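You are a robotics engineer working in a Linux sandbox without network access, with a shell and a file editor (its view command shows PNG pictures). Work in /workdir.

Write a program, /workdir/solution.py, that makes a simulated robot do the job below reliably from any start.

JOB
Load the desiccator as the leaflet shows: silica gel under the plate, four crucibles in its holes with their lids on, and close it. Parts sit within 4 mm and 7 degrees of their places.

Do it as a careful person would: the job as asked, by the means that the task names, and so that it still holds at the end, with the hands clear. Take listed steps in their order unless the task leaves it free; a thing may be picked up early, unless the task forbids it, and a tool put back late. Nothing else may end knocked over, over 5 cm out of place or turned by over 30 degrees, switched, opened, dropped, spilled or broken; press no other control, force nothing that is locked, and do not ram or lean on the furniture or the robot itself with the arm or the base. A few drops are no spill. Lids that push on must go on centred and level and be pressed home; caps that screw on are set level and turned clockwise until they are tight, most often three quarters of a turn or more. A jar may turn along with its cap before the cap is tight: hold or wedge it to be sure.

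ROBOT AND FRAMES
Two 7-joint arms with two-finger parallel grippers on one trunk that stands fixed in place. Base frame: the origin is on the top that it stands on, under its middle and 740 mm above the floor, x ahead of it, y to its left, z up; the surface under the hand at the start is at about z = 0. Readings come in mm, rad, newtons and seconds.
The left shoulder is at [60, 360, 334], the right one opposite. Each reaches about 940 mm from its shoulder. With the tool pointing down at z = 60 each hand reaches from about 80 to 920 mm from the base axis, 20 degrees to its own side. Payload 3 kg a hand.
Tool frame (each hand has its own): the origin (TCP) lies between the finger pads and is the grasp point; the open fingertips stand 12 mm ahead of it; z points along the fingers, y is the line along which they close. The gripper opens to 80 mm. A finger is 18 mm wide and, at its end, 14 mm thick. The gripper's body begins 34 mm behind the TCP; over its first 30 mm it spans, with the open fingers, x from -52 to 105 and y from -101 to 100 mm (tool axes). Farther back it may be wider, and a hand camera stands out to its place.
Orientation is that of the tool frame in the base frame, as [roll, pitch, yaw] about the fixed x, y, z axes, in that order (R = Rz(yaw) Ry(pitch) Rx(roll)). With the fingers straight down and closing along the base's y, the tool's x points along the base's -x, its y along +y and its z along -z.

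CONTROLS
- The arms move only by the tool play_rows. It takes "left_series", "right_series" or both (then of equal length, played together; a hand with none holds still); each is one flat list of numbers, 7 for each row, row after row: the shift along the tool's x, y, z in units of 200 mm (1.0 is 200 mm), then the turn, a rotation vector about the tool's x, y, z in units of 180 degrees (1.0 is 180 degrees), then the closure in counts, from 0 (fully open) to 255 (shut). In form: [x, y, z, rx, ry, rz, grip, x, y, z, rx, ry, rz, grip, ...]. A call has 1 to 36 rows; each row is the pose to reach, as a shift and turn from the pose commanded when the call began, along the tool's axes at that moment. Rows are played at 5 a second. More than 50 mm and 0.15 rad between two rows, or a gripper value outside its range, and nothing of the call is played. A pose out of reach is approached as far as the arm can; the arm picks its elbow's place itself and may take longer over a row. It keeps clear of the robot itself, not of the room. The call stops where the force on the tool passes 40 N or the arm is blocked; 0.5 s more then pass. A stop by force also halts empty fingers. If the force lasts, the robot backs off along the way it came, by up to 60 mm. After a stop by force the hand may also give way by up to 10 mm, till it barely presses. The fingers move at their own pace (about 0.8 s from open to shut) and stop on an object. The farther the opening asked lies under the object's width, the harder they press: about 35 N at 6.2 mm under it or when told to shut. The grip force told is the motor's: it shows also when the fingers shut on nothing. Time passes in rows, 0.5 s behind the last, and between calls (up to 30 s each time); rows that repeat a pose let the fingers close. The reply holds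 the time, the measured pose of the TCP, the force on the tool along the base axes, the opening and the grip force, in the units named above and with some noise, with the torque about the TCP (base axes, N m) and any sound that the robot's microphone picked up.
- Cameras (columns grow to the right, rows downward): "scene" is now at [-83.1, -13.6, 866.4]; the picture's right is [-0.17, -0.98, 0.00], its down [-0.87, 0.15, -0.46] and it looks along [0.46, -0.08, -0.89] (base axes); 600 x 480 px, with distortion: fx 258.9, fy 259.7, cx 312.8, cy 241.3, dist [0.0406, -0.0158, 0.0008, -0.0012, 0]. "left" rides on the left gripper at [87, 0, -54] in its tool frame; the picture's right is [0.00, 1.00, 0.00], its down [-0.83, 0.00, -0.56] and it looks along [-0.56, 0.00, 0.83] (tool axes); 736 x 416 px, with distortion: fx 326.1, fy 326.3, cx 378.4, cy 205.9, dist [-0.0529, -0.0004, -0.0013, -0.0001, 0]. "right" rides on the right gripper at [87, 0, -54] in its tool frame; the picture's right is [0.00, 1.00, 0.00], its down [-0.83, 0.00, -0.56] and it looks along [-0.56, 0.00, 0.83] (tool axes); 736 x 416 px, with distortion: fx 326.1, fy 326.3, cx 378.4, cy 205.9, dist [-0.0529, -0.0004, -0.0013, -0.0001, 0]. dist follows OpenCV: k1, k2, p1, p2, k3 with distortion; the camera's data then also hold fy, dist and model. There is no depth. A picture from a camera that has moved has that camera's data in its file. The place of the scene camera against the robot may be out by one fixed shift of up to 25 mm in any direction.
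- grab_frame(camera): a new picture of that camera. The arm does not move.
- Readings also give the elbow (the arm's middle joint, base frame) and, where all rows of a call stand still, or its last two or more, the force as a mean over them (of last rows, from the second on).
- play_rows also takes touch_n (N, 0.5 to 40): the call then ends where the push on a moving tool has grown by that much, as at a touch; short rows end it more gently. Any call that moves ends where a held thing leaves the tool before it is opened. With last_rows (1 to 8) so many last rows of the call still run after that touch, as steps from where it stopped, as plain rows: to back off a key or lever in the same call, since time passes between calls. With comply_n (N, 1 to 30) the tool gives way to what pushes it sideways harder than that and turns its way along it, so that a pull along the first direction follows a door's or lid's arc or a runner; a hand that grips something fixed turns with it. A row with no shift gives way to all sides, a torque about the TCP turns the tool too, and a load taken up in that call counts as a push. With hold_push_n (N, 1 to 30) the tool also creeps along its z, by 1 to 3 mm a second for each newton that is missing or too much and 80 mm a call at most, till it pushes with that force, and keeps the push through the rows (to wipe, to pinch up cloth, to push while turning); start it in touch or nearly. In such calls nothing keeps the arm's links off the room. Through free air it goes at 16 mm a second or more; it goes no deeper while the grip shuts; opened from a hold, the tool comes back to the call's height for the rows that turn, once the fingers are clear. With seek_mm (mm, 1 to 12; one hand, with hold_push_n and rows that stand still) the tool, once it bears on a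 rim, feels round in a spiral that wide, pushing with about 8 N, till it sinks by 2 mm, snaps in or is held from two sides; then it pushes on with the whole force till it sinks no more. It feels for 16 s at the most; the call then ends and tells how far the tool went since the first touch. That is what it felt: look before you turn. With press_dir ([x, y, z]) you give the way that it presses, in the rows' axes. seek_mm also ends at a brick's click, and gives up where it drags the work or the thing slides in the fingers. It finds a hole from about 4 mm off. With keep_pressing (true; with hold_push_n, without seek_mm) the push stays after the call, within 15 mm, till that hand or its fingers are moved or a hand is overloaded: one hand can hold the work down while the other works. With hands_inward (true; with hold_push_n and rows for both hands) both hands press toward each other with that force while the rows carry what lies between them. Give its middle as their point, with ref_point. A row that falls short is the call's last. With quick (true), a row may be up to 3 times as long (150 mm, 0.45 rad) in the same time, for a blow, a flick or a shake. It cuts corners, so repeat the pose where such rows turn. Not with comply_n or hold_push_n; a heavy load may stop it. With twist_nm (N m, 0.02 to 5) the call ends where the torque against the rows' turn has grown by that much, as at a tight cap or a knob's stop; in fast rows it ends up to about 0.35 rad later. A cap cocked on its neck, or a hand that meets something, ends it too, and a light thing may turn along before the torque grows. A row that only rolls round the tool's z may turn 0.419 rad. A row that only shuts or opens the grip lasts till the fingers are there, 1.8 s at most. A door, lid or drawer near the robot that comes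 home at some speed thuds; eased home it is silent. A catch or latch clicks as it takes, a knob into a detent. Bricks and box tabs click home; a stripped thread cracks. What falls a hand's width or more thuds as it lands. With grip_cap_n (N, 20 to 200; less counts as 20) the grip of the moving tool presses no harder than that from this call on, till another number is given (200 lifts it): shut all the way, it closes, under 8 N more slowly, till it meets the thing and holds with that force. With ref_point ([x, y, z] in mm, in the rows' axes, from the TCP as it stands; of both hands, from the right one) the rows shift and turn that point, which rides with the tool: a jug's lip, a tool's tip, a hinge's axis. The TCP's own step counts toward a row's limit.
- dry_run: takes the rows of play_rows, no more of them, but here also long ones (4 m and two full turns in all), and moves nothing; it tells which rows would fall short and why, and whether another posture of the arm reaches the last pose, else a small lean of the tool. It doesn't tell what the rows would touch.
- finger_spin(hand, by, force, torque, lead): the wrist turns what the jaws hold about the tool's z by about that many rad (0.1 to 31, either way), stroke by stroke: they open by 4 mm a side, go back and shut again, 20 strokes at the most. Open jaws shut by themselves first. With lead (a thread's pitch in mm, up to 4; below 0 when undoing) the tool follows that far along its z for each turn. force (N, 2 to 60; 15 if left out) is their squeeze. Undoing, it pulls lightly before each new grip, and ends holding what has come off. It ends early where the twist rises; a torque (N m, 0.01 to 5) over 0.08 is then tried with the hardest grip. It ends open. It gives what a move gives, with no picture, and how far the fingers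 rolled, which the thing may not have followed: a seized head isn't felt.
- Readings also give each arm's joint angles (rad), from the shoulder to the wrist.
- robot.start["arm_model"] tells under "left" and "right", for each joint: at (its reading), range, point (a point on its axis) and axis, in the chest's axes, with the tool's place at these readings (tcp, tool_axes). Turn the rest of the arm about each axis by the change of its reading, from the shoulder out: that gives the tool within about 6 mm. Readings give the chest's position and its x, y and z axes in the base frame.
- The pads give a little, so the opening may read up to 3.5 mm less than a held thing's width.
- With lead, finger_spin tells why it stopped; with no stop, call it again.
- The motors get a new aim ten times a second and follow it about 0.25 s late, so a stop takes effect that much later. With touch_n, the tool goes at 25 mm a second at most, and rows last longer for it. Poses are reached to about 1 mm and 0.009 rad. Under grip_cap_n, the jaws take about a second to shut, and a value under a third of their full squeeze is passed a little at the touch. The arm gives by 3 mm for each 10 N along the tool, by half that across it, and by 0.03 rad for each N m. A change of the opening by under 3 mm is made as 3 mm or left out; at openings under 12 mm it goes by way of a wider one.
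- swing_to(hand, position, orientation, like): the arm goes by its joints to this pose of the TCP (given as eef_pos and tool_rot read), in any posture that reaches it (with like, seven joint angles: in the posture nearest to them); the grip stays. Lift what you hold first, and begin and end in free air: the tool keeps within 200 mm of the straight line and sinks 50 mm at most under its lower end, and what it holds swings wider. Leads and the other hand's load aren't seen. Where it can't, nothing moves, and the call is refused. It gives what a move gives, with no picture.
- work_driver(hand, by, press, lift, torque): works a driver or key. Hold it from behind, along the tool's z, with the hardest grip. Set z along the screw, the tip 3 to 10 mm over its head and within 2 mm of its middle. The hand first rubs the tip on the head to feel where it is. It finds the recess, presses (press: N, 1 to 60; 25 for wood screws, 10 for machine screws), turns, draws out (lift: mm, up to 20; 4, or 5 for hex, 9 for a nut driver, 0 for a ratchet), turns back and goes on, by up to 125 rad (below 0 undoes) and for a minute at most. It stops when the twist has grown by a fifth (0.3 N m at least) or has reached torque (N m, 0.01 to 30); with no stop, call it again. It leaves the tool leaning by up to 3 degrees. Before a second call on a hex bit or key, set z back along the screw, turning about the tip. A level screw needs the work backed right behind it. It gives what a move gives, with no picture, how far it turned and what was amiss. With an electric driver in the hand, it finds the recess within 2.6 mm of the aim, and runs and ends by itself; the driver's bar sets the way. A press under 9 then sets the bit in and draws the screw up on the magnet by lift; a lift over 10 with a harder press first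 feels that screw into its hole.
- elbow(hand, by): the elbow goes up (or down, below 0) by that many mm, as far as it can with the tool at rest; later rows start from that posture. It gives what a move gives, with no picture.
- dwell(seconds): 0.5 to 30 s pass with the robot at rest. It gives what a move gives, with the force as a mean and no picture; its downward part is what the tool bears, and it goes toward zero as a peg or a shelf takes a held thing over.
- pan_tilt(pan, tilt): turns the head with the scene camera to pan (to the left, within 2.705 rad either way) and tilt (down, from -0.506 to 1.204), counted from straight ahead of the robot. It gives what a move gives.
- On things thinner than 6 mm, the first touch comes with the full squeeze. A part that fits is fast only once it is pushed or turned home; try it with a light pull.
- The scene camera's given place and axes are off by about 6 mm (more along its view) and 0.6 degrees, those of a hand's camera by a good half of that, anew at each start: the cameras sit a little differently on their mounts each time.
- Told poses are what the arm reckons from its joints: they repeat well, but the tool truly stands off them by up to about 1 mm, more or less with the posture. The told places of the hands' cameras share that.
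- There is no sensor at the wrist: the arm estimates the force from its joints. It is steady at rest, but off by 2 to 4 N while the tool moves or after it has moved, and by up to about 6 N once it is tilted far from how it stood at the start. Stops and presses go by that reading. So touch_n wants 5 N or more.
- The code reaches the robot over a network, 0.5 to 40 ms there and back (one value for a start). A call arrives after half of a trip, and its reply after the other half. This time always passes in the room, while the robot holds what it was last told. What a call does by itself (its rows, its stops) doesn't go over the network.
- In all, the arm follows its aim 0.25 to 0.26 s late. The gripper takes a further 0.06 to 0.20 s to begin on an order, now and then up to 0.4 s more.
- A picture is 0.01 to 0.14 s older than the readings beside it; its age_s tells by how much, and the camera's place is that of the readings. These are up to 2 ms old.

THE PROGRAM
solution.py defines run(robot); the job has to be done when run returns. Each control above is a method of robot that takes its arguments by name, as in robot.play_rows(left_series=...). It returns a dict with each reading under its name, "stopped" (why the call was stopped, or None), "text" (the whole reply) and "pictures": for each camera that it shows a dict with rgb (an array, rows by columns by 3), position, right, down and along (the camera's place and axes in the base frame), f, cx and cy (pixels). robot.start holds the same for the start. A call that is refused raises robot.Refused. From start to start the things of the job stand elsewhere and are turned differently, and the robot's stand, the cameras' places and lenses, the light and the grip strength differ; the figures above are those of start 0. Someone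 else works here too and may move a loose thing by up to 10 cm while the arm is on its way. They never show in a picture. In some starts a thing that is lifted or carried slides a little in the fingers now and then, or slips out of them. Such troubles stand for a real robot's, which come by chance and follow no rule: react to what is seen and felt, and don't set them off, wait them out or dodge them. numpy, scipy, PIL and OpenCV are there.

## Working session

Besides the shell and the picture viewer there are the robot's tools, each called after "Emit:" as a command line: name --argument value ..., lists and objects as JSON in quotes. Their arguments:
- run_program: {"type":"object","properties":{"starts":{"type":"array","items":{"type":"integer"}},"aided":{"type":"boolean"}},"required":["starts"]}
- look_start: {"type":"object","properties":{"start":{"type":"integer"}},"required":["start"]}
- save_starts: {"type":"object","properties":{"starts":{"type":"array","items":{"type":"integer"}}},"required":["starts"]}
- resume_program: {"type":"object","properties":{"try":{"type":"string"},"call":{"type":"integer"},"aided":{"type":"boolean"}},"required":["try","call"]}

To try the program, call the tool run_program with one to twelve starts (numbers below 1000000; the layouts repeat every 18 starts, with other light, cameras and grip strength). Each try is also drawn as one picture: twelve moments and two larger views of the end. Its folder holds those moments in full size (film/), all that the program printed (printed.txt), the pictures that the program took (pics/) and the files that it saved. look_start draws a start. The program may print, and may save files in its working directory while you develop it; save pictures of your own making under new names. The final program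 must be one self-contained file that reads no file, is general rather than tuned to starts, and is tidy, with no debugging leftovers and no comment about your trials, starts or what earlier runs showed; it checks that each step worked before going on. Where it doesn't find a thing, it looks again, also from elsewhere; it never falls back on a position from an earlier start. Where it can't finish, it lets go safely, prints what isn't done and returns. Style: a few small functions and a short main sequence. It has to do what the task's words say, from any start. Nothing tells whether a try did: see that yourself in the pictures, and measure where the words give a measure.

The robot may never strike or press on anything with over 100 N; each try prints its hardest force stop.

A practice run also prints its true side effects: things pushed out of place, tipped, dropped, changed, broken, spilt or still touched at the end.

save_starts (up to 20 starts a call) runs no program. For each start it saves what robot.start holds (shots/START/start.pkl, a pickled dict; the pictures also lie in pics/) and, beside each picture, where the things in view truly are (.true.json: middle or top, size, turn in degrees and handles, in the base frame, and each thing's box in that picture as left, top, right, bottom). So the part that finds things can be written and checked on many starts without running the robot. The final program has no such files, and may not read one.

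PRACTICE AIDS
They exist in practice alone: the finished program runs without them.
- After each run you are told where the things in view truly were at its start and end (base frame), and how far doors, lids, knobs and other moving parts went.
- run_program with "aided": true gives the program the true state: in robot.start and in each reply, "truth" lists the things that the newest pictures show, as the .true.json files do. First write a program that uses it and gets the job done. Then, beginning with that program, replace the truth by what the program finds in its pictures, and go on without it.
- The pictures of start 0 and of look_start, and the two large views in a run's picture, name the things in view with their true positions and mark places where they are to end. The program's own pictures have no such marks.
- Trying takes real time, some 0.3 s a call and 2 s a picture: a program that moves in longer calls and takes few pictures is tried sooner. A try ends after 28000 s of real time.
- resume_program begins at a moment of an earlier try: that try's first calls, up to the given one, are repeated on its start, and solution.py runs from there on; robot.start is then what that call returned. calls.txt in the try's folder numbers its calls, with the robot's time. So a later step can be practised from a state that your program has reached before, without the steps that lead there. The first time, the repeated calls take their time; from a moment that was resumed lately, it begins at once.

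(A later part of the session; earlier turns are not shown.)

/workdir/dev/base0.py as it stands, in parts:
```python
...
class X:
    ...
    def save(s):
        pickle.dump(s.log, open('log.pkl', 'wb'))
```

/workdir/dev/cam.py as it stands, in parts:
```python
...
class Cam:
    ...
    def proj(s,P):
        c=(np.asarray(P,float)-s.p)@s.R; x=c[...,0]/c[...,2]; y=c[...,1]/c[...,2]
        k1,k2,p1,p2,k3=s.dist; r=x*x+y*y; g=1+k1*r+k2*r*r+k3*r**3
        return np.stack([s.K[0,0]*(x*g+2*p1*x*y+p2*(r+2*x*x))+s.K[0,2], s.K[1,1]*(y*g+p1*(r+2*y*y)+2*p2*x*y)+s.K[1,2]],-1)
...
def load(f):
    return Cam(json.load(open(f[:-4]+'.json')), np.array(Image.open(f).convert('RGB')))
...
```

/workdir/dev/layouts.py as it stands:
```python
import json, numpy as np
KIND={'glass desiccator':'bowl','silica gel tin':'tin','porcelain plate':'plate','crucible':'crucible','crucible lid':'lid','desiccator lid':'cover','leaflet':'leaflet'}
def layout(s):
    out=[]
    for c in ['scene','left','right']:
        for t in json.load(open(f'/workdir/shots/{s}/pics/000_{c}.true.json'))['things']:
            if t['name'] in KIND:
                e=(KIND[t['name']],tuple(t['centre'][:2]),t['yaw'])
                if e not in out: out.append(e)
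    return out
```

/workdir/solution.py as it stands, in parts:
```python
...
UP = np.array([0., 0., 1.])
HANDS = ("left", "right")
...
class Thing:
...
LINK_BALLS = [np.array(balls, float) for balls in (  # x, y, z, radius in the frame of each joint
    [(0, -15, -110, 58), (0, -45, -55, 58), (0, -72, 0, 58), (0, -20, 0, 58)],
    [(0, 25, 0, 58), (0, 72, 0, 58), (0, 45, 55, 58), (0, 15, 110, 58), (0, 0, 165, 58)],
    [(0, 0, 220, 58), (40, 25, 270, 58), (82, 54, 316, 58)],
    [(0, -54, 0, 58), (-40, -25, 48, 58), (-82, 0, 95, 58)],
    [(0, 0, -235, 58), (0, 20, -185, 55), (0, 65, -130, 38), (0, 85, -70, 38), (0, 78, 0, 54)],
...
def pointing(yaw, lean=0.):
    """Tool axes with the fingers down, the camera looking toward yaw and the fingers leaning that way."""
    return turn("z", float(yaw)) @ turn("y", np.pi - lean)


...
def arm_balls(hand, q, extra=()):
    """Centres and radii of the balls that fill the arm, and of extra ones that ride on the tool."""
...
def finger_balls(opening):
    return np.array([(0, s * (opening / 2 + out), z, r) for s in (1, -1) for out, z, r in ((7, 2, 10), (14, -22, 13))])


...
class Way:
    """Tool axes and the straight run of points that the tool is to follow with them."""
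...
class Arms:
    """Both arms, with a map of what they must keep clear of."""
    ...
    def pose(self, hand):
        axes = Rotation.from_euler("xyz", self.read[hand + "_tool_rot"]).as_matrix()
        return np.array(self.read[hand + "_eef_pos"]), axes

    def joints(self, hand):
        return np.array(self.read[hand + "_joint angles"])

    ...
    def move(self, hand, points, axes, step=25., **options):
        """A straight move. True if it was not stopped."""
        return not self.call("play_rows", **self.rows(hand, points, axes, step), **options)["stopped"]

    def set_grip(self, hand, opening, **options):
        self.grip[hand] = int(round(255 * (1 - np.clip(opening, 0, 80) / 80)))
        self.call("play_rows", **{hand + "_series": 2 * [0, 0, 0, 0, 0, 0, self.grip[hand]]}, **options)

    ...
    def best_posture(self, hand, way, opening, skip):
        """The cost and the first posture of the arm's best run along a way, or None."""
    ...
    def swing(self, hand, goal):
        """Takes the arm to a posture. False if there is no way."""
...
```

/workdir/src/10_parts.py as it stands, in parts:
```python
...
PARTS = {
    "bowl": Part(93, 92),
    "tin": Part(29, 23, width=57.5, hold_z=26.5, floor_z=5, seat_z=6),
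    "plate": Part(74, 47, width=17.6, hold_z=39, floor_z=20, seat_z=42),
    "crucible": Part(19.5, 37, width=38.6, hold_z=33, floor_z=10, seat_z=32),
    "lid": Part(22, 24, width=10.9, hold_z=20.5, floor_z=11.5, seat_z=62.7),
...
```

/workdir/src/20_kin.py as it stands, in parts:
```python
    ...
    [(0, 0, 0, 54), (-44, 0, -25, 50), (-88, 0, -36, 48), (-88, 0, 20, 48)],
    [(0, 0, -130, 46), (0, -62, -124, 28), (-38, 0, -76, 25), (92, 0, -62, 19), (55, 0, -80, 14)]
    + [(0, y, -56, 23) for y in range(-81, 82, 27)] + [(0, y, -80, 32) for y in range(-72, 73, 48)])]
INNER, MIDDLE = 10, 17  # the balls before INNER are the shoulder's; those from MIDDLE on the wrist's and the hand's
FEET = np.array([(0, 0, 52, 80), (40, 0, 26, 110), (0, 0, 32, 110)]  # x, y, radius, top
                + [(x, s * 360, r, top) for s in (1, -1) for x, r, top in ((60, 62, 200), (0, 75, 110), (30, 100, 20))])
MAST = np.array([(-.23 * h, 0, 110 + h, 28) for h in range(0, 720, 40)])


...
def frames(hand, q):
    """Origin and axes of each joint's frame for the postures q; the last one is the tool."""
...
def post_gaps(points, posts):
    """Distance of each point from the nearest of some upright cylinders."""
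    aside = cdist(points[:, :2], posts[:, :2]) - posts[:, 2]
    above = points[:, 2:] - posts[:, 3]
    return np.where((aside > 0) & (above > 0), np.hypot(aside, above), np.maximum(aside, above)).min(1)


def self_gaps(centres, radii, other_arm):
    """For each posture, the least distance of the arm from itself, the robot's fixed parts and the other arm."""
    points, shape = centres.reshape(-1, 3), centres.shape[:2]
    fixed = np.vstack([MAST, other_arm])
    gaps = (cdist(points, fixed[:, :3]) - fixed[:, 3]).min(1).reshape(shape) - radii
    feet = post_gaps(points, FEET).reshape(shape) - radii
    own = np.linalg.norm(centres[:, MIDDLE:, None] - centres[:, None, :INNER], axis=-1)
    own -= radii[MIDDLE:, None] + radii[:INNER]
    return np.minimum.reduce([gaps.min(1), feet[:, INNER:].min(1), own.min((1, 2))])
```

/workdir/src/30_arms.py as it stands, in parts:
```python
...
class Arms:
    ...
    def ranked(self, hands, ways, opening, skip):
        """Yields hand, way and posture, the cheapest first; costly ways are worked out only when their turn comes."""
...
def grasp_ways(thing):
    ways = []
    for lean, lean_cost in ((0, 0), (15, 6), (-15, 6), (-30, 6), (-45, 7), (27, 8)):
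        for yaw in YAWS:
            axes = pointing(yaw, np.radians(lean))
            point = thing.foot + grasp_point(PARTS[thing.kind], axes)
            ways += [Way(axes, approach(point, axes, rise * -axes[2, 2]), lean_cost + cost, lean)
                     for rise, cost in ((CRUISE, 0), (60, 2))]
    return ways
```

Emit:
run_program --starts '[0]' --aided true

```text
start 0: the program ran to its end; ended at 137 s after 339 calls; force stops 0; side effects: none; picture: runs/008_start0/film.png
truly, at the start (base frame, mm): glass desiccator middle [354.0, -130.0, 46.0], turned 90.0 degrees; silica gel tin middle [500.0, -183.0, 12.0], turned -169.0 degrees; porcelain plate middle [409.0, 69.0, 24.0], turned 16.0 degrees; crucible middle [465.0, 332.0, 19.0], turned -85.0 degrees; crucible lid middle [98.0, -243.0, 12.0], turned -106.0 degrees; crucible middle [182.0, -22.0, 19.0], turned 146.0 degrees; crucible lid middle [181.0, -153.0, 12.0], turned 132.0 degrees; crucible middle [696.0, 93.0, 19.0], turned -38.0 degrees; crucible lid middle [417.0, -547.0, 12.0], turned 61.0 degrees; crucible middle [390.0, 217.0, 19.0], turned 111.0 degrees; desiccator lid middle [401.0, -343.0, 38.0], turned 82.0 degrees; leaflet middle [694.0, -199.0, 133.0], turned -93.0 degrees
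truly, at the end (base frame, mm): glass desiccator middle [354.0, -130.0, 46.0], turned 90.0 degrees; porcelain plate middle [409.0, 69.0, 24.0], turned 16.0 degrees; crucible lid middle [98.0, -243.0, 12.0], turned -106.0 degrees; crucible middle [182.0, -22.0, 19.0], turned 146.0 degrees; crucible lid middle [181.0, -153.0, 12.0], turned 132.0 degrees; crucible middle [696.0, 93.0, 19.0], turned -38.0 degrees; crucible lid middle [417.0, -547.0, 12.0], turned 61.0 degrees; crucible middle [390.0, 217.0, 19.0], turned 111.0 degrees; desiccator lid middle [401.0, -343.0, 38.0], turned 82.0 degrees; leaflet middle [694.0, -199.0, 133.0], turned -93.0 degrees
skip -50 -150
skip -50 -120
skip -50 -90
skip -50 -60
264 182.7767264842987
left hand would fall short: row 1, 2, 3, 4, 5, 6, 7, 8, 9, 10, 11, 12, 13, 14, 15, 16, 17, 18, 19, 20, 21, 22, 23, 24, 25, 26, 27, 28, 29, 30, 31, 32, 33, 34, 35, 36 (row 1: the arm would meet the other arm; short by 31.0 mm and 0.0 rad; no clear posture reaches the last pose from here)
left hand would fall short: row 21, 22, 23, 24, 25, 26, 27, 28, 29, 30, 31, 32, 33, 34, 35, 36 (row 21: the arm would meet the other arm; short by 5.0 mm and 0.0 rad; no clear posture reaches the last pose from here)
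left hand would fall short: row 21, 22, 23, 24, 25, 26, 27, 28, 29, 30, 31, 32, 33, 34, 35, 36 (row 21: the arm would meet the robot's body; short by 7.0 mm and 0.0 rad; no clear posture reaches the last pose from here)
left hand would fall short: row 18, 19, 20, 21, 22, 23, 24, 25, 26, 27, 28, 29, 30, 31, 32, 33, 34, 35, 36 (row 18: the arm would meet the robot's body; short by 6.0 mm and 0.0 rad; no clear posture reaches the last pose from here)
```

```bash
cd /workdir; cat > dev/an_body.py <<'EOF'
import pickle,re,numpy as np,sys
sys.path.insert(0,'/workdir')
from solution import *
import matplotlib
log=pickle.load(open('runs/008_start0/log.pkl','rb'))
EOF
python3 -c "import matplotlib" ; cat > dev/an_body.py <<'EOF'
import pickle,re,numpy as np,sys
sys.path.insert(0,'/workdir')
from solution import *
log=pickle.load(open('runs/008_start0/log.pkl','rb'))
rows={}
for l in log:
    m=re.search(r'\(row (\d+): ([^;]*);',l['txt'])
    if not m: s='  ok     '
    else:
        i=int(m[1])-1; why=m[2]
        r=np.hypot(*(l['pts'][i,:2]-[60,-360]))
        s='%3d%s z%2d '%(r,'B' if 'body' in why else 'A' if 'other arm' in why else '?',l['pts'][-1,2]) if i>0 else ' first%s  '%('B' if 'body' in why else 'A' if 'other arm' in why else '?')
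    rows.setdefault((l['lean'],l['yaw']),[]).append(s)
print('phi        -15        5        25       45       65       85')
for k,v in rows.items(): print('%4d %4d'%k,' '.join(v))
print(set(re.search(r'\(row (\d+): ([^;]*);',l['txt'])[2] for l in log if 'short' in l['txt']))
EOF
python3 dev/an_body.py
```

```text
phi        -15        5        25       45       65       85
   0 -180  firstA   151A z35  151B z70  166B z70  192B z22  198B z22 
   0 -150  firstA   151B z70  151B z22  156B z22  151B z70  182B z22 
   0 -120  first?   182B z70  151B z22  156B z22  151B z35  151B z35 
   0  -90  firstA   198B z22  192B z70  161B z70  151B z70  151B z35 
   0  -60  first?   187B z22  203B z22  198B z70  177B z22  250B z22 
   0  -30  firstA   182B z22  177B z70  198B z22  203B z22  187B z22 
   0    0  firstA   208B z22  198B z35  161B z22  192B z22  198B z70 
   0   30  first?   192B z22  208B z22  208B z22  177B z22   firstB  
   0   60  firstA   218A z70  177A z22  208B z35  208B z22   firstB  
   0   90  first?   198B z22  192B z35  172B z22  198B z22  208B z70 
   0  120  firstA   187B z35  198B z22  198B z22  182B z22  182B z35 
   0  150  firstA   156A z70  182B z22  198B z35  198B z70  187B z70 
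 -30 -180  firstA   250A z22  208B z35  224B z35  208B z70   firstB  
 -30 -150  firstA    firstA   224B z22  213B z35  218A z70   firstB  
 -30 -120  firstA    firstA   234A z70  218B z22   firstA    firstA  
 -30  -90  first?    firstA   213A z35  208B z35  208A z70   firstA  
 -30  -60  first?    first?   192B z35  208B z70  213B z22  192B z35 
 -30  -30  first?    first?   151B z70  187B z22  203B z35  213B z70 
 -30    0  first?   156B z22  156B z22  146B z22  172B z22  192B z70 
 -30   30 250? z35  125A z70  125A z70  125A z70  151B z22  156B z22 
 -30   60 187B z35  156B z22  125B z70  161B z22  125A z70  250B z35 
 -30   90  firstB   198B z35  172B z22  135B z70  120A z70  250B z22 
 -30  120 218B z22  208B z22  203B z35  187B z35  151B z70  135B z70 
 -30  150  firstA   208B z70  213B z70  203B z22  198B z22   firstB  
 -50 -180  firstA    firstA    firstA   239B z22  250B z35   firstB  
 -50  -30  first?    first?   250? z22  177B z35  198B z22  224B z70 
 -50    0  first?    first?   125B z22  130B z70  161B z22  192B z35 
 -50   30 250? z22  125B z22  125B z35  120B z70  125B z70  140B z22 
 -50   60 177B z70  140B z70  125B z22  125B z22  114B z70  250B z70 
 -50   90 203B z22  187B z22  161B z22  125B z22  125B z70  250B z22 
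 -50  120 234B z22  213B z35  198B z35  177B z22  135B z35   firstB  
 -50  150  firstA   239B z22  224B z35  208B z22   firstB    firstB  
  20 -180  first?   130A z22  135B z22  140B z35  182B z70  198B z22 
  20 -150 250? z22  135B z35  135B z35  135B z35  135B z22  161B z22 
  20 -120 187A z70  161B z70  135B z22  135B z35  135B z22  135B z70 
  20  -90 208B z22  198B z22  177B z70  146B z35  135B z70  130B z22 
  20  -60 187B z70  203B z70  203B z22  192B z22  161B z22  250B z22 
  20  -30 250B z22  192B z22  198B z70  208B z22  198B z70  177B z70 
  20    0  firstA   224B z35  208B z70  192B z22  208B z22   firstB  
  20   30  firstA    firstA   224B z22  218B z35  182B z35   firstB  
  20   60  first?   203A z35  203B z22  224B z70  224B z35  203B z35 
  20   90  first?    first?   203B z22  208B z22  208B z35  224B z22 
  20  120  first?    first?   198B z22  203B z22  208B z22  198B z22 
  20  150  first?   135B z22  161B z35  192B z22  198B z70  203B z35 
{'the arm is stretched', 'joint 7 at its end (1 is at the shoulder)', 'the arm would meet the other arm', "the arm would meet the robot's body"}Traceback (most recent call last):
  File "<string>", line 1, in <module>
    import matplotlib
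ModuleNotFoundError: No module named 'matplotlib'
```

```bash
cd /workdir; cat > dev/an_body2.py <<'EOF'
import pickle,re,numpy as np,sys
sys.path.insert(0,'/workdir')
from solution import *
np.set_printoptions(precision=1,suppress=True,linewidth=170)
log=pickle.load(open('runs/008_start0/log.pkl','rb'))
balls=np.vstack([LINK_BALLS[-1]*[1,-1,1,1],finger_balls(32)])
D={}
for l in log:
    m=re.search(r'\(row (\d+): ([^;]*);',l['txt'])
    i=int(m[1])-1
    if i<2 or 'meet' not in m[2]: continue
    p=(l['pts'][i]+l['pts'][i-1])/2
    c=p+balls[:,:3]@l['axes'].T
    g=np.hypot(*(c[:,:2]-[60,-360]).T)-balls[:,3]
    k=g.argmin()
    D.setdefault((tuple(balls[k].tolist()),m[2][-9:]),[]).append((round(g[k]),round(c[k,2]),l['phi'],l['lean']))
for k in sorted(D): 
    print(k,len(D[k])); print('    ',' '.join('%d@z%d/%d/%d'%v for v in sorted(D[k],key=lambda v:v[1])))
EOF
python3 dev/an_body2.py
```

```text
((-38.0, -0.0, -76.0, 25.0), "ot's body") 21
     91@z98/25/0 98@z98/45/0 98@z98/45/0 104@z106/25/20 105@z106/65/20 105@z106/25/20 104@z106/65/20 98@z106/85/20 105@z106/5/20 91@z111/65/0 95@z111/85/0 91@z111/85/0 104@z119/5/20 104@z119/25/20 104@z119/45/20 104@z119/45/20 95@z146/25/0 95@z146/5/0 95@z146/65/0 104@z154/85/20 104@z154/65/20
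((-38.0, -0.0, -76.0, 25.0), 'other arm') 2
     98@z106/5/20 91@z111/5/0
((0.0, -81.0, -56.0, 23.0), "ot's body") 21
     99@z58/65/-50 108@z58/65/-50 107@z58/85/-50 106@z70/45/-30 105@z70/65/-30 106@z70/85/-30 106@z71/45/-50 105@z71/85/-50 101@z75/5/20 101@z75/25/20 105@z75/45/20 102@z75/65/20 99@z83/25/-30 101@z83/65/-30 104@z88/45/20 102@z118/25/-30 99@z118/85/-30 102@z123/5/20 103@z123/25/20 101@z123/65/20 103@z123/85/20
((0.0, -81.0, -56.0, 23.0), 'other arm') 1
     100@z123/-15/20
((0.0, -72.0, -80.0, 32.0), "ot's body") 29
     103@z91/65/-30 103@z97/-15/20 103@z97/45/20 97@z97/45/20 102@z97/65/20 95@z102/25/0 97@z102/5/0 97@z102/5/0 102@z102/25/0 96@z102/65/0 100@z102/45/0 102@z102/65/0 97@z102/85/0 92@z102/45/0 102@z102/65/0 102@z104/45/-30 95@z104/85/-30 106@z121/85/-50 101@z139/45/-30 102@z139/85/-30 92@z145/-15/20 97@z145/5/20 95@z145/25/20 101@z150/5/0 102@z150/25/0 92@z150/45/0 100@z150/45/0 96@z150/25/0 97@z150/85/0
((0.0, -72.0, -80.0, 32.0), 'other arm') 2
     102@z104/25/-30 135@z139/25/-30
((0.0, -0.0, -130.0, 46.0), "ot's body") 3
     116@z135/25/-30 114@z135/45/-30 108@z148/45/-30
((0.0, -0.0, -130.0, 46.0), 'other arm') 1
     109@z183/65/-30
((0.0, 62.0, -124.0, 28.0), "ot's body") 11
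     105@z102/45/-50 100@z102/-15/-50 101@z102/5/-50 100@z115/25/-50 106@z129/-15/-30 110@z139/25/20 110@z139/45/20 105@z139/85/20 104@z142/25/-30 111@z142/45/-30 98@z177/5/-30
((0.0, 62.0, -124.0, 28.0), 'other arm') 1
     108@z177/65/-30
((0.0, 72.0, -80.0, 32.0), "ot's body") 27
     95@z73/-15/-50 100@z73/45/-50 96@z86/5/-50 97@z91/5/-30 95@z91/45/-30 97@z97/25/20 97@z97/45/20 106@z97/65/20 102@z102/65/0 97@z102/85/0 101@z102/85/0 97@z102/5/0 102@z102/45/0 97@z102/25/0 100@z102/45/0 101@z102/65/0 101@z102/25/0 97@z110/85/20 102@z115/25/0 97@z115/5/0 100@z115/45/0 97@z139/65/-30 103@z139/25/-30 97@z150/45/0 95@z150/65/0 97@z150/65/0 97@z150/85/0
((0.0, 72.0, -80.0, 32.0), 'other arm') 3
     100@z110/5/20 136@z150/5/0 100@z150/5/0
((0.0, 81.0, -56.0, 23.0), "ot's body") 23
     101@z58/5/-50 108@z58/25/-50 106@z58/45/-50 106@z70/5/-30 105@z70/25/-30 104@z70/65/-30 99@z71/25/-50 103@z71/65/-50 101@z75/85/20 102@z75/85/20 101@z75/25/20 105@z75/45/20 106@z83/-15/-30 104@z83/5/-30 101@z83/25/-30 106@z83/45/-30 99@z88/45/20 102@z88/25/20 106@z106/-15/-50 107@z106/5/-50 102@z118/65/-30 107@z123/65/20 96@z123/65/20
((92.0, -0.0, -62.0, 19.0), "ot's body") 42
     105@z49/5/20 101@z49/25/20 101@z49/85/20 101@z62/5/20 102@z62/45/20 96@z62/65/20 101@z62/65/20 98@z62/85/20 103@z62/65/20 103@z84/5/0 101@z84/5/0 100@z84/5/0 101@z84/25/0 105@z84/45/0 98@z84/65/0 101@z84/65/0 104@z84/65/0 104@z97/25/0 105@z97/45/0 103@z97/85/0 103@z97/25/20 107@z97/45/20 92@z122/5/-30 98@z122/25/-30 100@z122/45/-30 98@z122/65/-30 99@z122/45/-30 101@z132/85/0 98@z132/25/-50 98@z132/5/-50 99@z132/25/-50 98@z132/45/-50 101@z132/45/-50 97@z145/25/-50 73@z170/25/-30 90@z170/45/-30 83@z170/85/-30 106@z180/45/-50 92@z180/45/-50 99@z180/65/-50 87@z180/65/-50 98@z180/65/-50
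((92.0, -0.0, -62.0, 19.0), 'other arm') 6
     98@z84/25/0 67@z170/5/-30 60@z170/25/-30 63@z170/45/-30 60@z170/65/-30 62@z170/65/-30
```

```bash
cd /workdir; cat > dev/probe_lean.py <<'EOF'


import time, pickle, re
def run(robot):
    np.set_printoptions(precision=2, suppress=True, linewidth=170)
    A = Arms(robot)
    KIND={'glass desiccator':'bowl','silica gel tin':'tin','porcelain plate':'plate','crucible':'crucible','crucible lid':'lid','desiccator lid':'cover'}
    for t in robot.start['truth']:
        if t['name'] in KIND: A.things.append(Thing(KIND[t['name']], np.array([*t['centre'][:2], 0.])))
        if t['name'] == 'leaflet':
            a = np.radians(t['yaw'] + 90); A.leaflet = np.r_[np.array(t['centre'][:2]) - 96.5 * np.array([np.cos(a), np.sin(a)]), a]
    rest = np.array([.8, -.2, -1.2, 1.75, 0, 1.2, 0])
    for h in HANDS:
        A.set_grip(h, 24); print(A.swing(h, rest), A.pose(h)[0])
    A.rest = dict.fromkeys(HANDS, rest); A.active = 'left'
    robot.grab_frame(camera='scene')
    for lean in (0, -45, -55, -65, -75, 27, 33, 40):
        for yaw in (-90, 90, -60, 120, -120, 60):
            axes = pointing(np.radians(yaw), np.radians(lean))
            P0 = np.array([560, 470, 120.])
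            way = Way(axes, np.array([P0, P0 - 40 * UP]))
            best = A.best_posture('left', way, 24, ())
            if best and A.swing('left', best[1]): break
        else: print('skip', lean); continue
        A.move('left', P0 - 50 * UP, axes)
        A.move('left', P0 - 120 * UP, axes, step=4, touch_n=6)
        q = A.joints('left'); c, r = arm_balls('left', q, [finger_balls(24)]); low = c[:, 2] - r
        print(lean, yaw, A.pose('left')[0], A.read['left_force'], A.read['left_wrist_torque'], 'model low %.1f ball %d' % (low.min(), low.argmin()), (A.read['stopped'] or '')[:60])
        A.move('left', P0, axes)
    # side views of the left hand
    axes = pointing(0., 0.); P = np.array([400, 100, 330.])
    for yaw in (0, 60, -60):
        axes = pointing(np.radians(yaw)); A.swing('left', A.best_posture('left', Way(axes, P[None]), 24, ())[1])
        if yaw == 0:
            A.rest = {}; A.active = 'right'
            ax = pointing(np.pi / 2, np.radians(56)); A.swing('right', A.best_posture('right', Way(ax, np.array([[400, -90, 420.]])), 24, ())[1]); A.active = 'left'
        r = robot.grab_frame(camera='right'); pickle.dump((r['pictures'], A.pose('left'), A.joints('left')), open('side%d.pkl' % yaw, 'wb'))
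EOF
cat src/00*.py src/10*.py src/20*.py src/30*.py dev/probe_lean.py > solution.py
```

```text
(no output)
```

Emit:
run_program --starts '[0]' --aided true

```text
start 0: the program ran to its end; ended at 91 s after 52 calls; force stops 0; side effects: none; picture: runs/009_start0/film.png
truly, at the start (base frame, mm): glass desiccator middle [354.0, -130.0, 46.0], turned 90.0 degrees; silica gel tin middle [500.0, -183.0, 12.0], turned -169.0 degrees; porcelain plate middle [409.0, 69.0, 24.0], turned 16.0 degrees; crucible middle [465.0, 332.0, 19.0], turned -85.0 degrees; crucible lid middle [98.0, -243.0, 12.0], turned -106.0 degrees; crucible middle [182.0, -22.0, 19.0], turned 146.0 degrees; crucible lid middle [181.0, -153.0, 12.0], turned 132.0 degrees; crucible middle [696.0, 93.0, 19.0], turned -38.0 degrees; crucible lid middle [417.0, -547.0, 12.0], turned 61.0 degrees; crucible middle [390.0, 217.0, 19.0], turned 111.0 degrees; desiccator lid middle [401.0, -343.0, 38.0], turned 82.0 degrees; leaflet middle [694.0, -199.0, 133.0], turned -93.0 degrees
truly, at the end (base frame, mm): glass desiccator middle [354.0, -130.0, 46.0], turned 90.0 degrees; silica gel tin middle [500.0, -183.0, 12.0], turned -169.0 degrees; porcelain plate middle [409.0, 69.0, 24.0], turned 16.0 degrees; crucible middle [465.0, 332.0, 19.0], turned -85.0 degrees; crucible lid middle [98.0, -243.0, 12.0], turned -106.0 degrees; crucible middle [182.0, -22.0, 19.0], turned 146.0 degrees; crucible lid middle [181.0, -153.0, 12.0], turned 132.0 degrees; crucible middle [696.0, 93.0, 19.0], turned -38.0 degrees; crucible lid middle [417.0, -547.0, 12.0], turned 61.0 degrees; crucible middle [390.0, 217.0, 19.0], turned 111.0 degrees; desiccator lid middle [401.0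, -343.0, 38.0], turned 82.0 degrees
True [590.4 617.9 516.4]
True [ 590.2 -617.2  516.4]
0 -90 [560.3 469.8  12.2] [0.2, 1.0, 0.9] [-0.01, -0.1, 0.0] model low 0.2 ball 40 stopped in row 17 (left hand): the force on the tool changed
-45 -90 [560.1 469.5  15. ] [0.8, 0.8, 1.4] [0.01, -0.03, 0.22] model low 3.6 ball 42 stopped in row 16 (left hand): the force on the tool changed
-55 -90 [560.8 470.   16.7] [0.4, 0.5, 2.1] [0.01, -0.14, 0.07] model low 4.6 ball 26 stopped in row 16 (left hand): the force on the tool changed
-65 -90 [560.1 469.8  28.2] [-1.2, 1.9, 1.7] [-0.21, -0.12, 0.0] model low 1.1 ball 26 stopped in row 13 (left hand): the force on the tool changed
-75 -90 [559.5 469.3  38.6] [0.6, 1.1, 0.5] [0.11, -0.04, 0.14] model low -3.7 ball 26 stopped in row 10 (left hand): the force on the tool changed
27 -90 [559.8 469.7  15. ] [-1.3, 1.5, 1.5] [0.1, 0.07, 0.08] model low 3.0 ball 42 stopped in row 16 (left hand): the force on the tool changed
33 -90 [560.  469.9  15.2] [-0.2, 1.3, 0.1] [-0.12, 0.08, 0.04] model low -2.0 ball 27 stopped in row 16 (left hand): the force on the tool changed
40 -90 [559.8 469.3  24.3] [0.0, 0.5, 1.5] [0.18, 0.01, 0.07] model low -6.5 ball 27 stopped in row 14 (left hand): the force on the tool changed
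```

```bash
cd /workdir; cat dev/mont.py; cat > /tmp/v.py <<'EOF'
import sys,pickle; sys.path[:0]=['/workdir','/workdir/dev']
from cam import *
from solution import arm_balls,finger_balls
ims=[]
for y in (0,60,-60):
    pics,pose,q=pickle.load(open(f'runs/009_start0/side{y}.pkl','rb'))
    c=Cam(pics['right']); im=cv2.resize(c.rgb,None,fx=1.3,fy=1.3)
    C,R=arm_balls('left',q,[finger_balls(24)])
    for p,r in zip(C[22:],R[22:]):
        d=(p-c.p)@c.R; u=c.proj(p)*1.3
        cv2.circle(im,tuple(int(v) for v in u),int(r*326*1.3/d[2]),(255,0,0),1)
    ims.append(im[:,150:800])
Image.fromarray(np.hstack(ims)).save('/tmp/a.png')
EOF
python3 /tmp/v.py
```

```text
import sys
from PIL import Image, ImageDraw
def mont(files, out, cols=2, scale=1.0, rot=False, crop=None):
    ims=[Image.open(f).convert('RGB') for f in files]
    if crop: ims=[i.crop(crop) for i in ims]
    if rot: ims=[i.rotate(180) for i in ims]
    ims=[i.resize((int(i.width*scale),int(i.height*scale)),Image.LANCZOS) for i in ims]
    w=max(i.width for i in ims); h=max(i.height for i in ims)
    M=Image.new('RGB',(w*cols,h*((len(ims)+cols-1)//cols)))
    for k,(i,f) in enumerate(zip(ims,files)):
        ImageDraw.Draw(i).text((3,3),f.split('/')[-1],fill=(255,255,0))
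        M.paste(i,((k%cols)*w,(k//cols)*h))
    M.save(out)
if __name__=='__main__':
    mont(sys.argv[4:], sys.argv[1], int(sys.argv[2]), float(sys.argv[3]))
```

View /tmp/a.png

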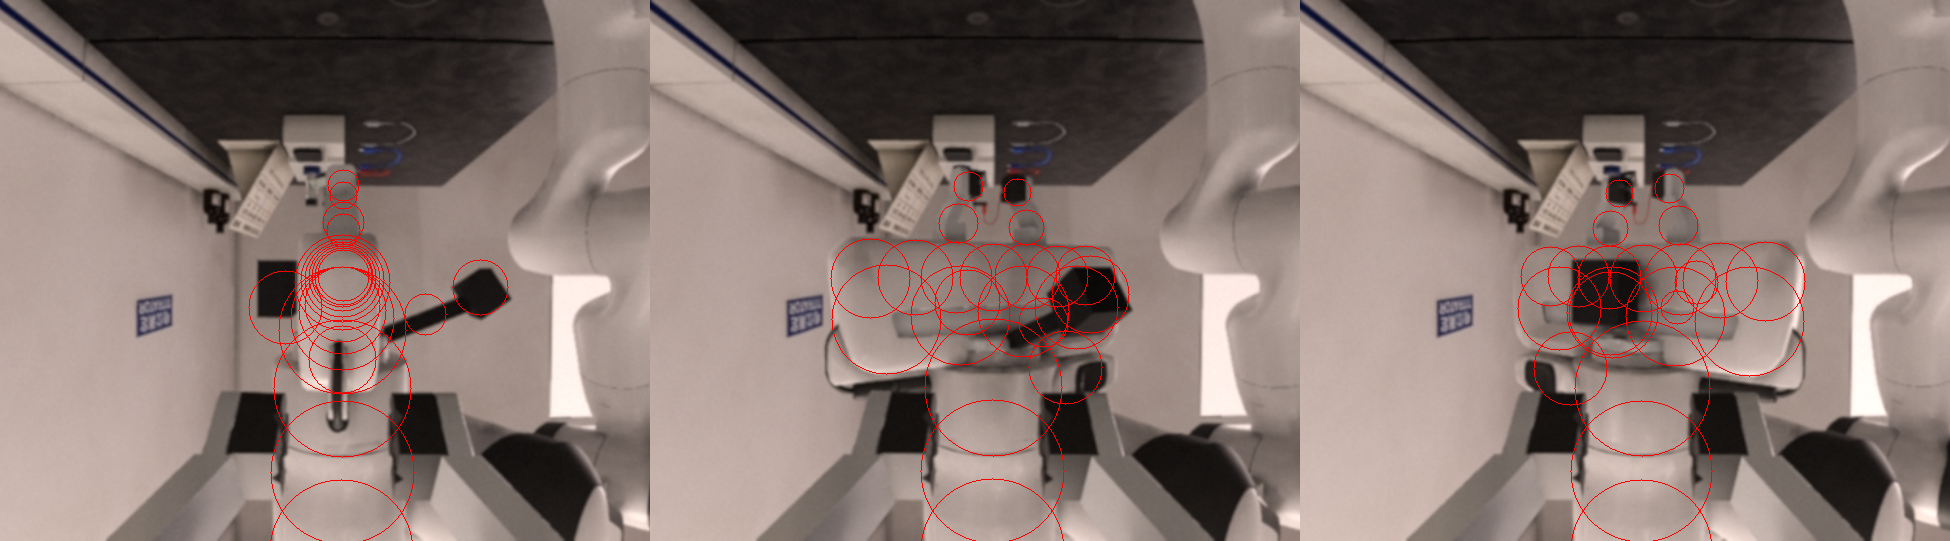

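View /workdir/runs/009_start0/film.png

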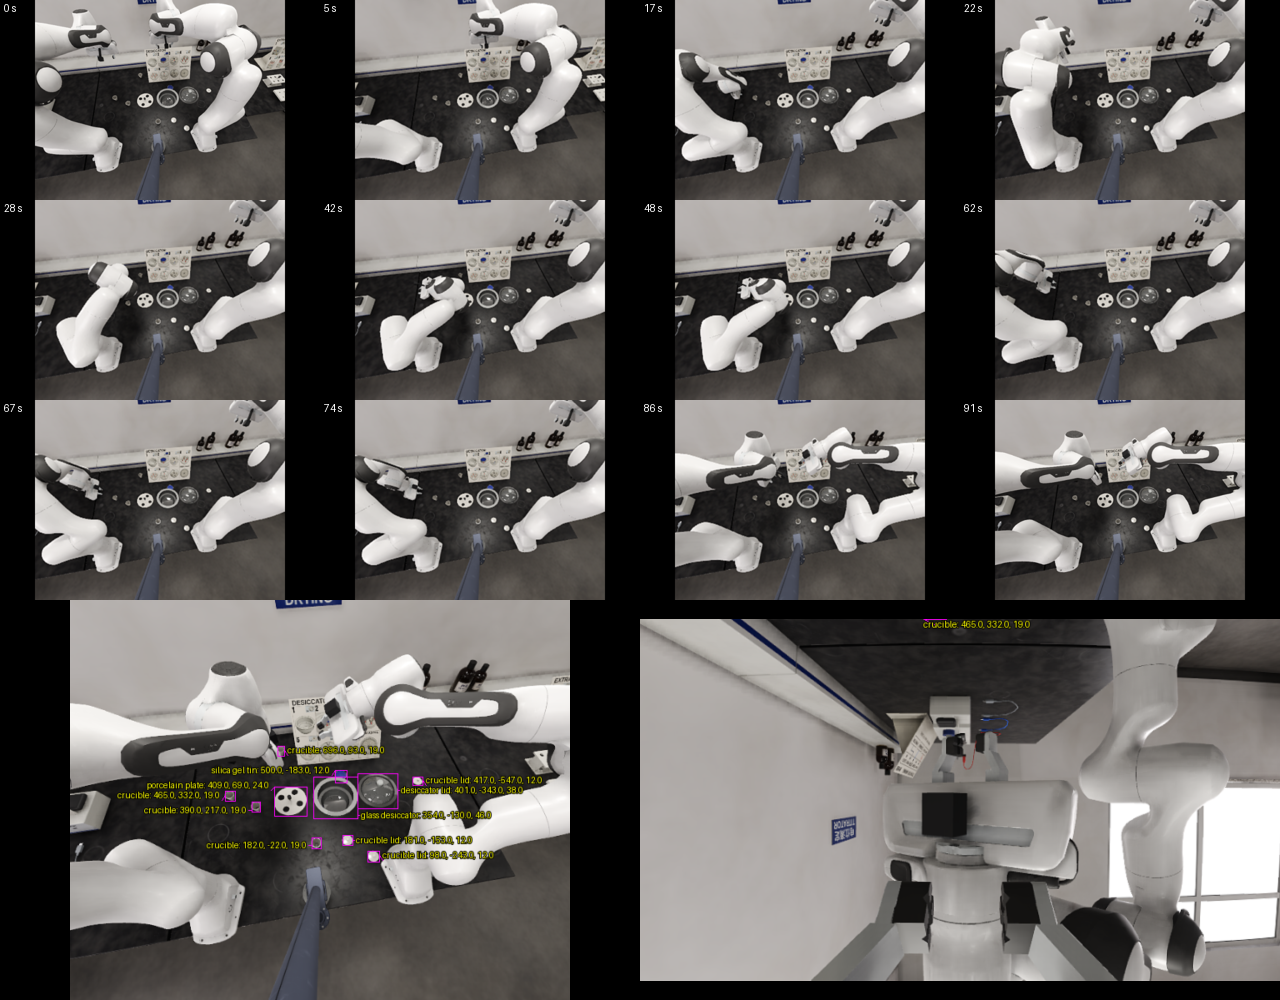

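```bash
cd /workdir; python3 - <<'EOF'
import sys,json,pickle; sys.path.insert(0,'dev')
from layouts import layout
for s in range(18):
    L=layout(s); st=pickle.load(open(f'shots/{s}/start.pkl','rb'))
    print(s,[(k,y) for k,p,y in L if k in('bowl','leaflet','plate')], st['left_eef_pos'], st['right_eef_pos'])
print([ (t['name'],t['size']) for t in json.load(open('shots/1/pics/000_scene.true.json'))['things']])
EOF
ls pics runs/004_start0/pics | head -40
```

```text
0 [('bowl', 90.0), ('plate', 16.0), ('leaflet', -93.0)] [629.2, 280.1, 324.5] [651.3, -149.3, 355.2]
1 [('bowl', 97.0), ('plate', 123.0), ('leaflet', -86.0)] [466.7, 239.7, 306.8] [603.8, -273.6, 321.7]
2 [('bowl', -68.0), ('plate', -169.0), ('leaflet', -3.0)] [645.3, 183.9, 296.8] [547.6, -355.9, 385.9]
3 [('bowl', 91.0), ('plate', -167.0), ('leaflet', -93.0)] [594.9, 3.7, 291.0] [517.9, -462.7, 288.4]
4 [('bowl', 90.0), ('plate', 110.0), ('leaflet', -83.0)] [601.2, 170.0, 384.5] [559.0, -246.0, 289.7]
5 [('bowl', 83.0), ('plate', 85.0), ('leaflet', -91.0)] [463.1, 486.6, 339.3] [651.5, -98.9, 292.0]
6 [('bowl', 90.0), ('plate', 81.0), ('leaflet', -91.0)] [555.7, -68.9, 316.7] [417.7, -441.7, 334.5]
7 [('bowl', 178.0), ('plate', 89.0), ('leaflet', -96.0)] [507.7, 209.3, 344.3] [558.2, -208.8, 364.2]
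8 [('bowl', -88.0), ('plate', 178.0), ('leaflet', -93.0)] [605.3, 156.6, 378.7] [458.4, -288.0, 373.7]
9 [('bowl', -178.0), ('plate', 85.0), ('leaflet', -89.0)] [530.7, 83.8, 366.8] [376.3, -367.1, 355.1]
10 [('bowl', 96.0), ('plate', -1.0), ('leaflet', -85.0)] [518.9, 234.0, 326.2] [615.5, -287.3, 365.3]
11 [('bowl', 83.0), ('plate', 95.0), ('leaflet', -91.0)] [622.6, 35.0, 363.1] [487.6, -319.2, 307.7]
12 [('bowl', 89.0), ('plate', 90.0), ('leaflet', -92.0)] [485.1, -6.7, 378.5] [470.4, -505.2, 305.7]
13 [('bowl', 94.0), ('plate', 106.0), ('leaflet', -96.0)] [532.9, 409.1, 278.4] [551.6, -142.0, 351.8]
14 [('bowl', 5.0), ('plate', 127.0), ('leaflet', -91.0)] [525.8, 156.9, 291.1] [548.8, -335.0, 323.6]
15 [('bowl', 91.0), ('plate', 93.0), ('leaflet', -87.0)] [650.8, 1.3, 313.0] [409.1, -471.7, 366.5]
16 [('bowl', 94.0), ('plate', 40.0), ('leaflet', -90.0)] [546.2, 109.2, 349.1] [544.1, -356.5, 323.1]
17 [('bowl', -13.0), ('plate', -92.0), ('leaflet', -94.0)] [568.8, 376.0, 290.2] [534.6, -21.6, 280.0]
[('glass desiccator', [186.0, 186.0, 92.0]), ('silica gel tin', [58.0, 58.0, 23.0]), ('porcelain plate', [148.0, 148.0, 47.0]), ('crucible', [39.0, 39.0, 37.0]), ('crucible lid', [44.0, 44.0, 24.0]), ('crucible', [39.0, 39.0, 37.0]), ('crucible lid', [44.0, 44.0, 24.0]), ('crucible', [39.0, 39.0, 37.0]), ('crucible lid', [44.0, 44.0, 24.0]), ('crucible', [39.0, 39.0, 37.0]), ('crucible lid', [44.0, 44.0, 24.0]), ('desiccator lid', [184.0, 184.0, 75.0]), ('leaflet', [420.0, 193.0, 265.0]), ('bottle cap', [29.0, 29.0, 27.0]), ('reagent bottle', [68.0, 68.0, 137.0])]
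pics:

runs/004_start0/pics:
000_left.json
000_left.png
000_right.json
000_right.png
000_scene.json
000_scene.png
```

```bash
cd /workdir; python3 - <<'EOF'
import re
p='src/20_kin.py'; s=open(p).read()
s=s.replace("""    [(0, 0, -130, 46), (0, -62, -124, 28), (-38, 0, -76, 25), (92, 0, -62, 19), (55, 0, -80, 14)]
""","""    [(0, 0, -130, 46), (0, -62, -124, 28), (-36, 0, -76, 22), (92, 0, -62, 19), (55, 0, -80, 14)]
    + [(-43, y, -58, 13) for y in (-12, 12)]
""")
s=s.replace("""FEET = np.array([(0, 0, 52, 80), (40, 0, 26, 110), (0, 0, 32, 110)]  # x, y, radius, top
                + [(x, s * 360, r, top) for s in (1, -1) for x, r, top in ((60, 62, 200), (0, 75, 110), (30, 100, 20))])
""","""FEET = np.array([(0, 0, 52, 80), (40, 0, 26, 110), (0, 0, 32, 110)]  # x, y, radius, top
                + [(x, s * 360, r, top) for s in (1, -1) for x, r, top in ((60, 62, 200), (0, 75, 110))])
KEEP_OUT = np.array([(60, s * 360, r, top) for s in (1, -1) for r, top in ((101, 140), (85, 160))])  # the robot's own
""")
s=s.replace("""    feet = post_gaps(points, FEET).reshape(shape) - radii
""","""    feet = np.minimum(post_gaps(points, FEET).reshape(shape) - radii,
                      6 + 3 * (post_gaps(points, KEEP_OUT).reshape(shape) - radii))
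""")
open(p,'w').write(s)
p='src/30_arms.py'; s=open(p).read()
s=s.replace("((0, 0), (15, 6), (-15, 6), (-30, 6), (-45, 7), (27, 8))","((0, 0), (15, 6), (-15, 6), (-30, 6), (-45, 7), (27, 8), (-56, 9))")
open(p,'w').write(s)
EOF
cat > dev/test_plan.py <<'EOF'
import sys,pickle,time,types; sys.path[:0]=['/workdir','/workdir/dev']
import glob
src=''.join(open(f).read() for f in sorted(glob.glob('/workdir/src/[0-3]*.py')))
exec(src)
from layouts import layout
np.set_printoptions(precision=2,suppress=True,linewidth=170)
rest=np.array([.8,0,-.85,1.62,0,1.3,0])
for h in HANDS:
    c,r=arm_balls(h,rest,[finger_balls(80)]); print(frames(h,rest)[-1][0], (c+r[:,None]).max(0),(c-r[:,None]).min(0))
for s in range(18):
    st=pickle.load(open(f'/workdir/shots/{s}/start.pkl','rb'))
    A=Arms(types.SimpleNamespace(start=st))
    for k,p,y in layout(s):
        if k=='leaflet':
            a=np.radians(y+90); A.leaflet=np.r_[np.array(p)-96.5*np.array([np.cos(a),np.sin(a)]),a]
        else: A.things.append(Thing(k,np.array([*p,0.])))
    if s==0: A.things.append(Thing('lid',np.array([204,-535,0.])))
    A.rest=dict.fromkeys(HANDS,rest)
    for h in HANDS: A.read[h+'_joint angles']=rest
    out=[]
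    for kind in ['tin','plate','crucible','lid','cover']:
        todo=[t for t in A.things if t.kind==kind]
        while todo:
            res=[]
            for t in todo:
                op=min(80,PARTS[kind].width+22); t0=time.time()
                g=next(A.ranked(HANDS,grasp_ways(t),op,[t]),None)
                if g:
                    hand,way,q=g; cost=A.best_posture(hand,way,op,[t])[0]
                    res.append((cost,t,'%s(%d,%d)%s l%d y%d c%.0f %.1fs'%(kind[:2],*t.foot[:2],hand[0],way.note,np.degrees(np.arctan2(-way.axes[0,1],way.axes[1,1])),cost,time.time()-t0),way.note))
                else: res.append((99,t,'%s(%d,%d) NONE'%(kind[:2],*t.foot[:2]),1))
            c,t,txt,lean=min(res,key=lambda r:r[0])
            if lean or c>5: out.append(txt)
            todo.remove(t); A.things.remove(t)
    print(s,' | '.join(out),flush=True)
EOF
time python3 dev/test_plan.py
```

```text
[660.68 390.06 530.92] [703.45 493.34 815.97] [-49.65 251.59 166.  ]
[ 660.68 -390.06  530.92] [ 703.45 -251.59  815.97] [ -49.65 -493.34  166.  ]
0 ti(500,-183)r l-30 y14 c9 1.8s | cr(696,93)l l0 y-75 c5 0.3s | li(204,-535)r l0 y90 c6 0.1s | li(98,-243)r l-56 y75 c15 2.6s
1 li(322,-263)l l-30 y165 c9 1.2s
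2 li(811,-44)r l-30 y165 c10 0.4s
3 cr(78,60)r l-45 y29 c10 2.9s | li(216,-335)l l15 y-150 c14 2.4s
4 ti(510,-137)l l0 y-150 c9 1.8s | cr(194,-81)l l0 y14 c7 1.0s
5 li(136,6)r l0 y150 c7 1.0s | li(419,-397)r l-30 y-90 c8 0.8s
6 ti(514,-108)l l0 y-135 c8 1.7s | cr(215,-81)r l-30 y135 c9 2.5s | li(293,-290)l l0 y45 c5 0.4s
7 li(276,-331)l l0 y0 c6 0.3s
8 cr(611,198)l l0 y75 c5 0.4s | li(175,-294) NONE
9 cr(115,27)r l-45 y45 c9 1.1s | li(393,-505)r l-30 y-59 c7 0.6s | li(258,-416)r l-45 y-105 c11 1.4s
10 li(204,-301)l l15 y-150 c16 2.6s
11 li(237,-509)r l0 y75 c5 0.1s | li(208,-356)l l15 y-180 c8 0.8s
12 cr(337,-26)r l-30 y59 c8 1.4s | li(226,-321)l l0 y-180 c7 0.3s | li(315,-482)r l0 y59 c7 0.5s
13 li(162,-274)l l27 y-135 c10 2.2s
14 
15 ti(101,-50)l l-30 y0 c14 3.6s | li(125,-148)l l0 y-29 c9 1.3s | li(216,-335)l l15 y-150 c17 2.5s
16 ti(117,-51)l l-30 y14 c8 1.4s | li(299,45)r l-45 y75 c8 1.5s | li(143,-225)l l15 y-90 c8 1.1s | li(186,-146)l l-30 y165 c11 3.2s
17 cr(194,274)r l-30 y14 c7 0.8s | li(525,-55)l l0 y-150 c6 0.5s | li(85,-210)l l15 y-135 c7 0.9s
real	3m21.036s
user	3m20.752s
sys	0m0.264s
```

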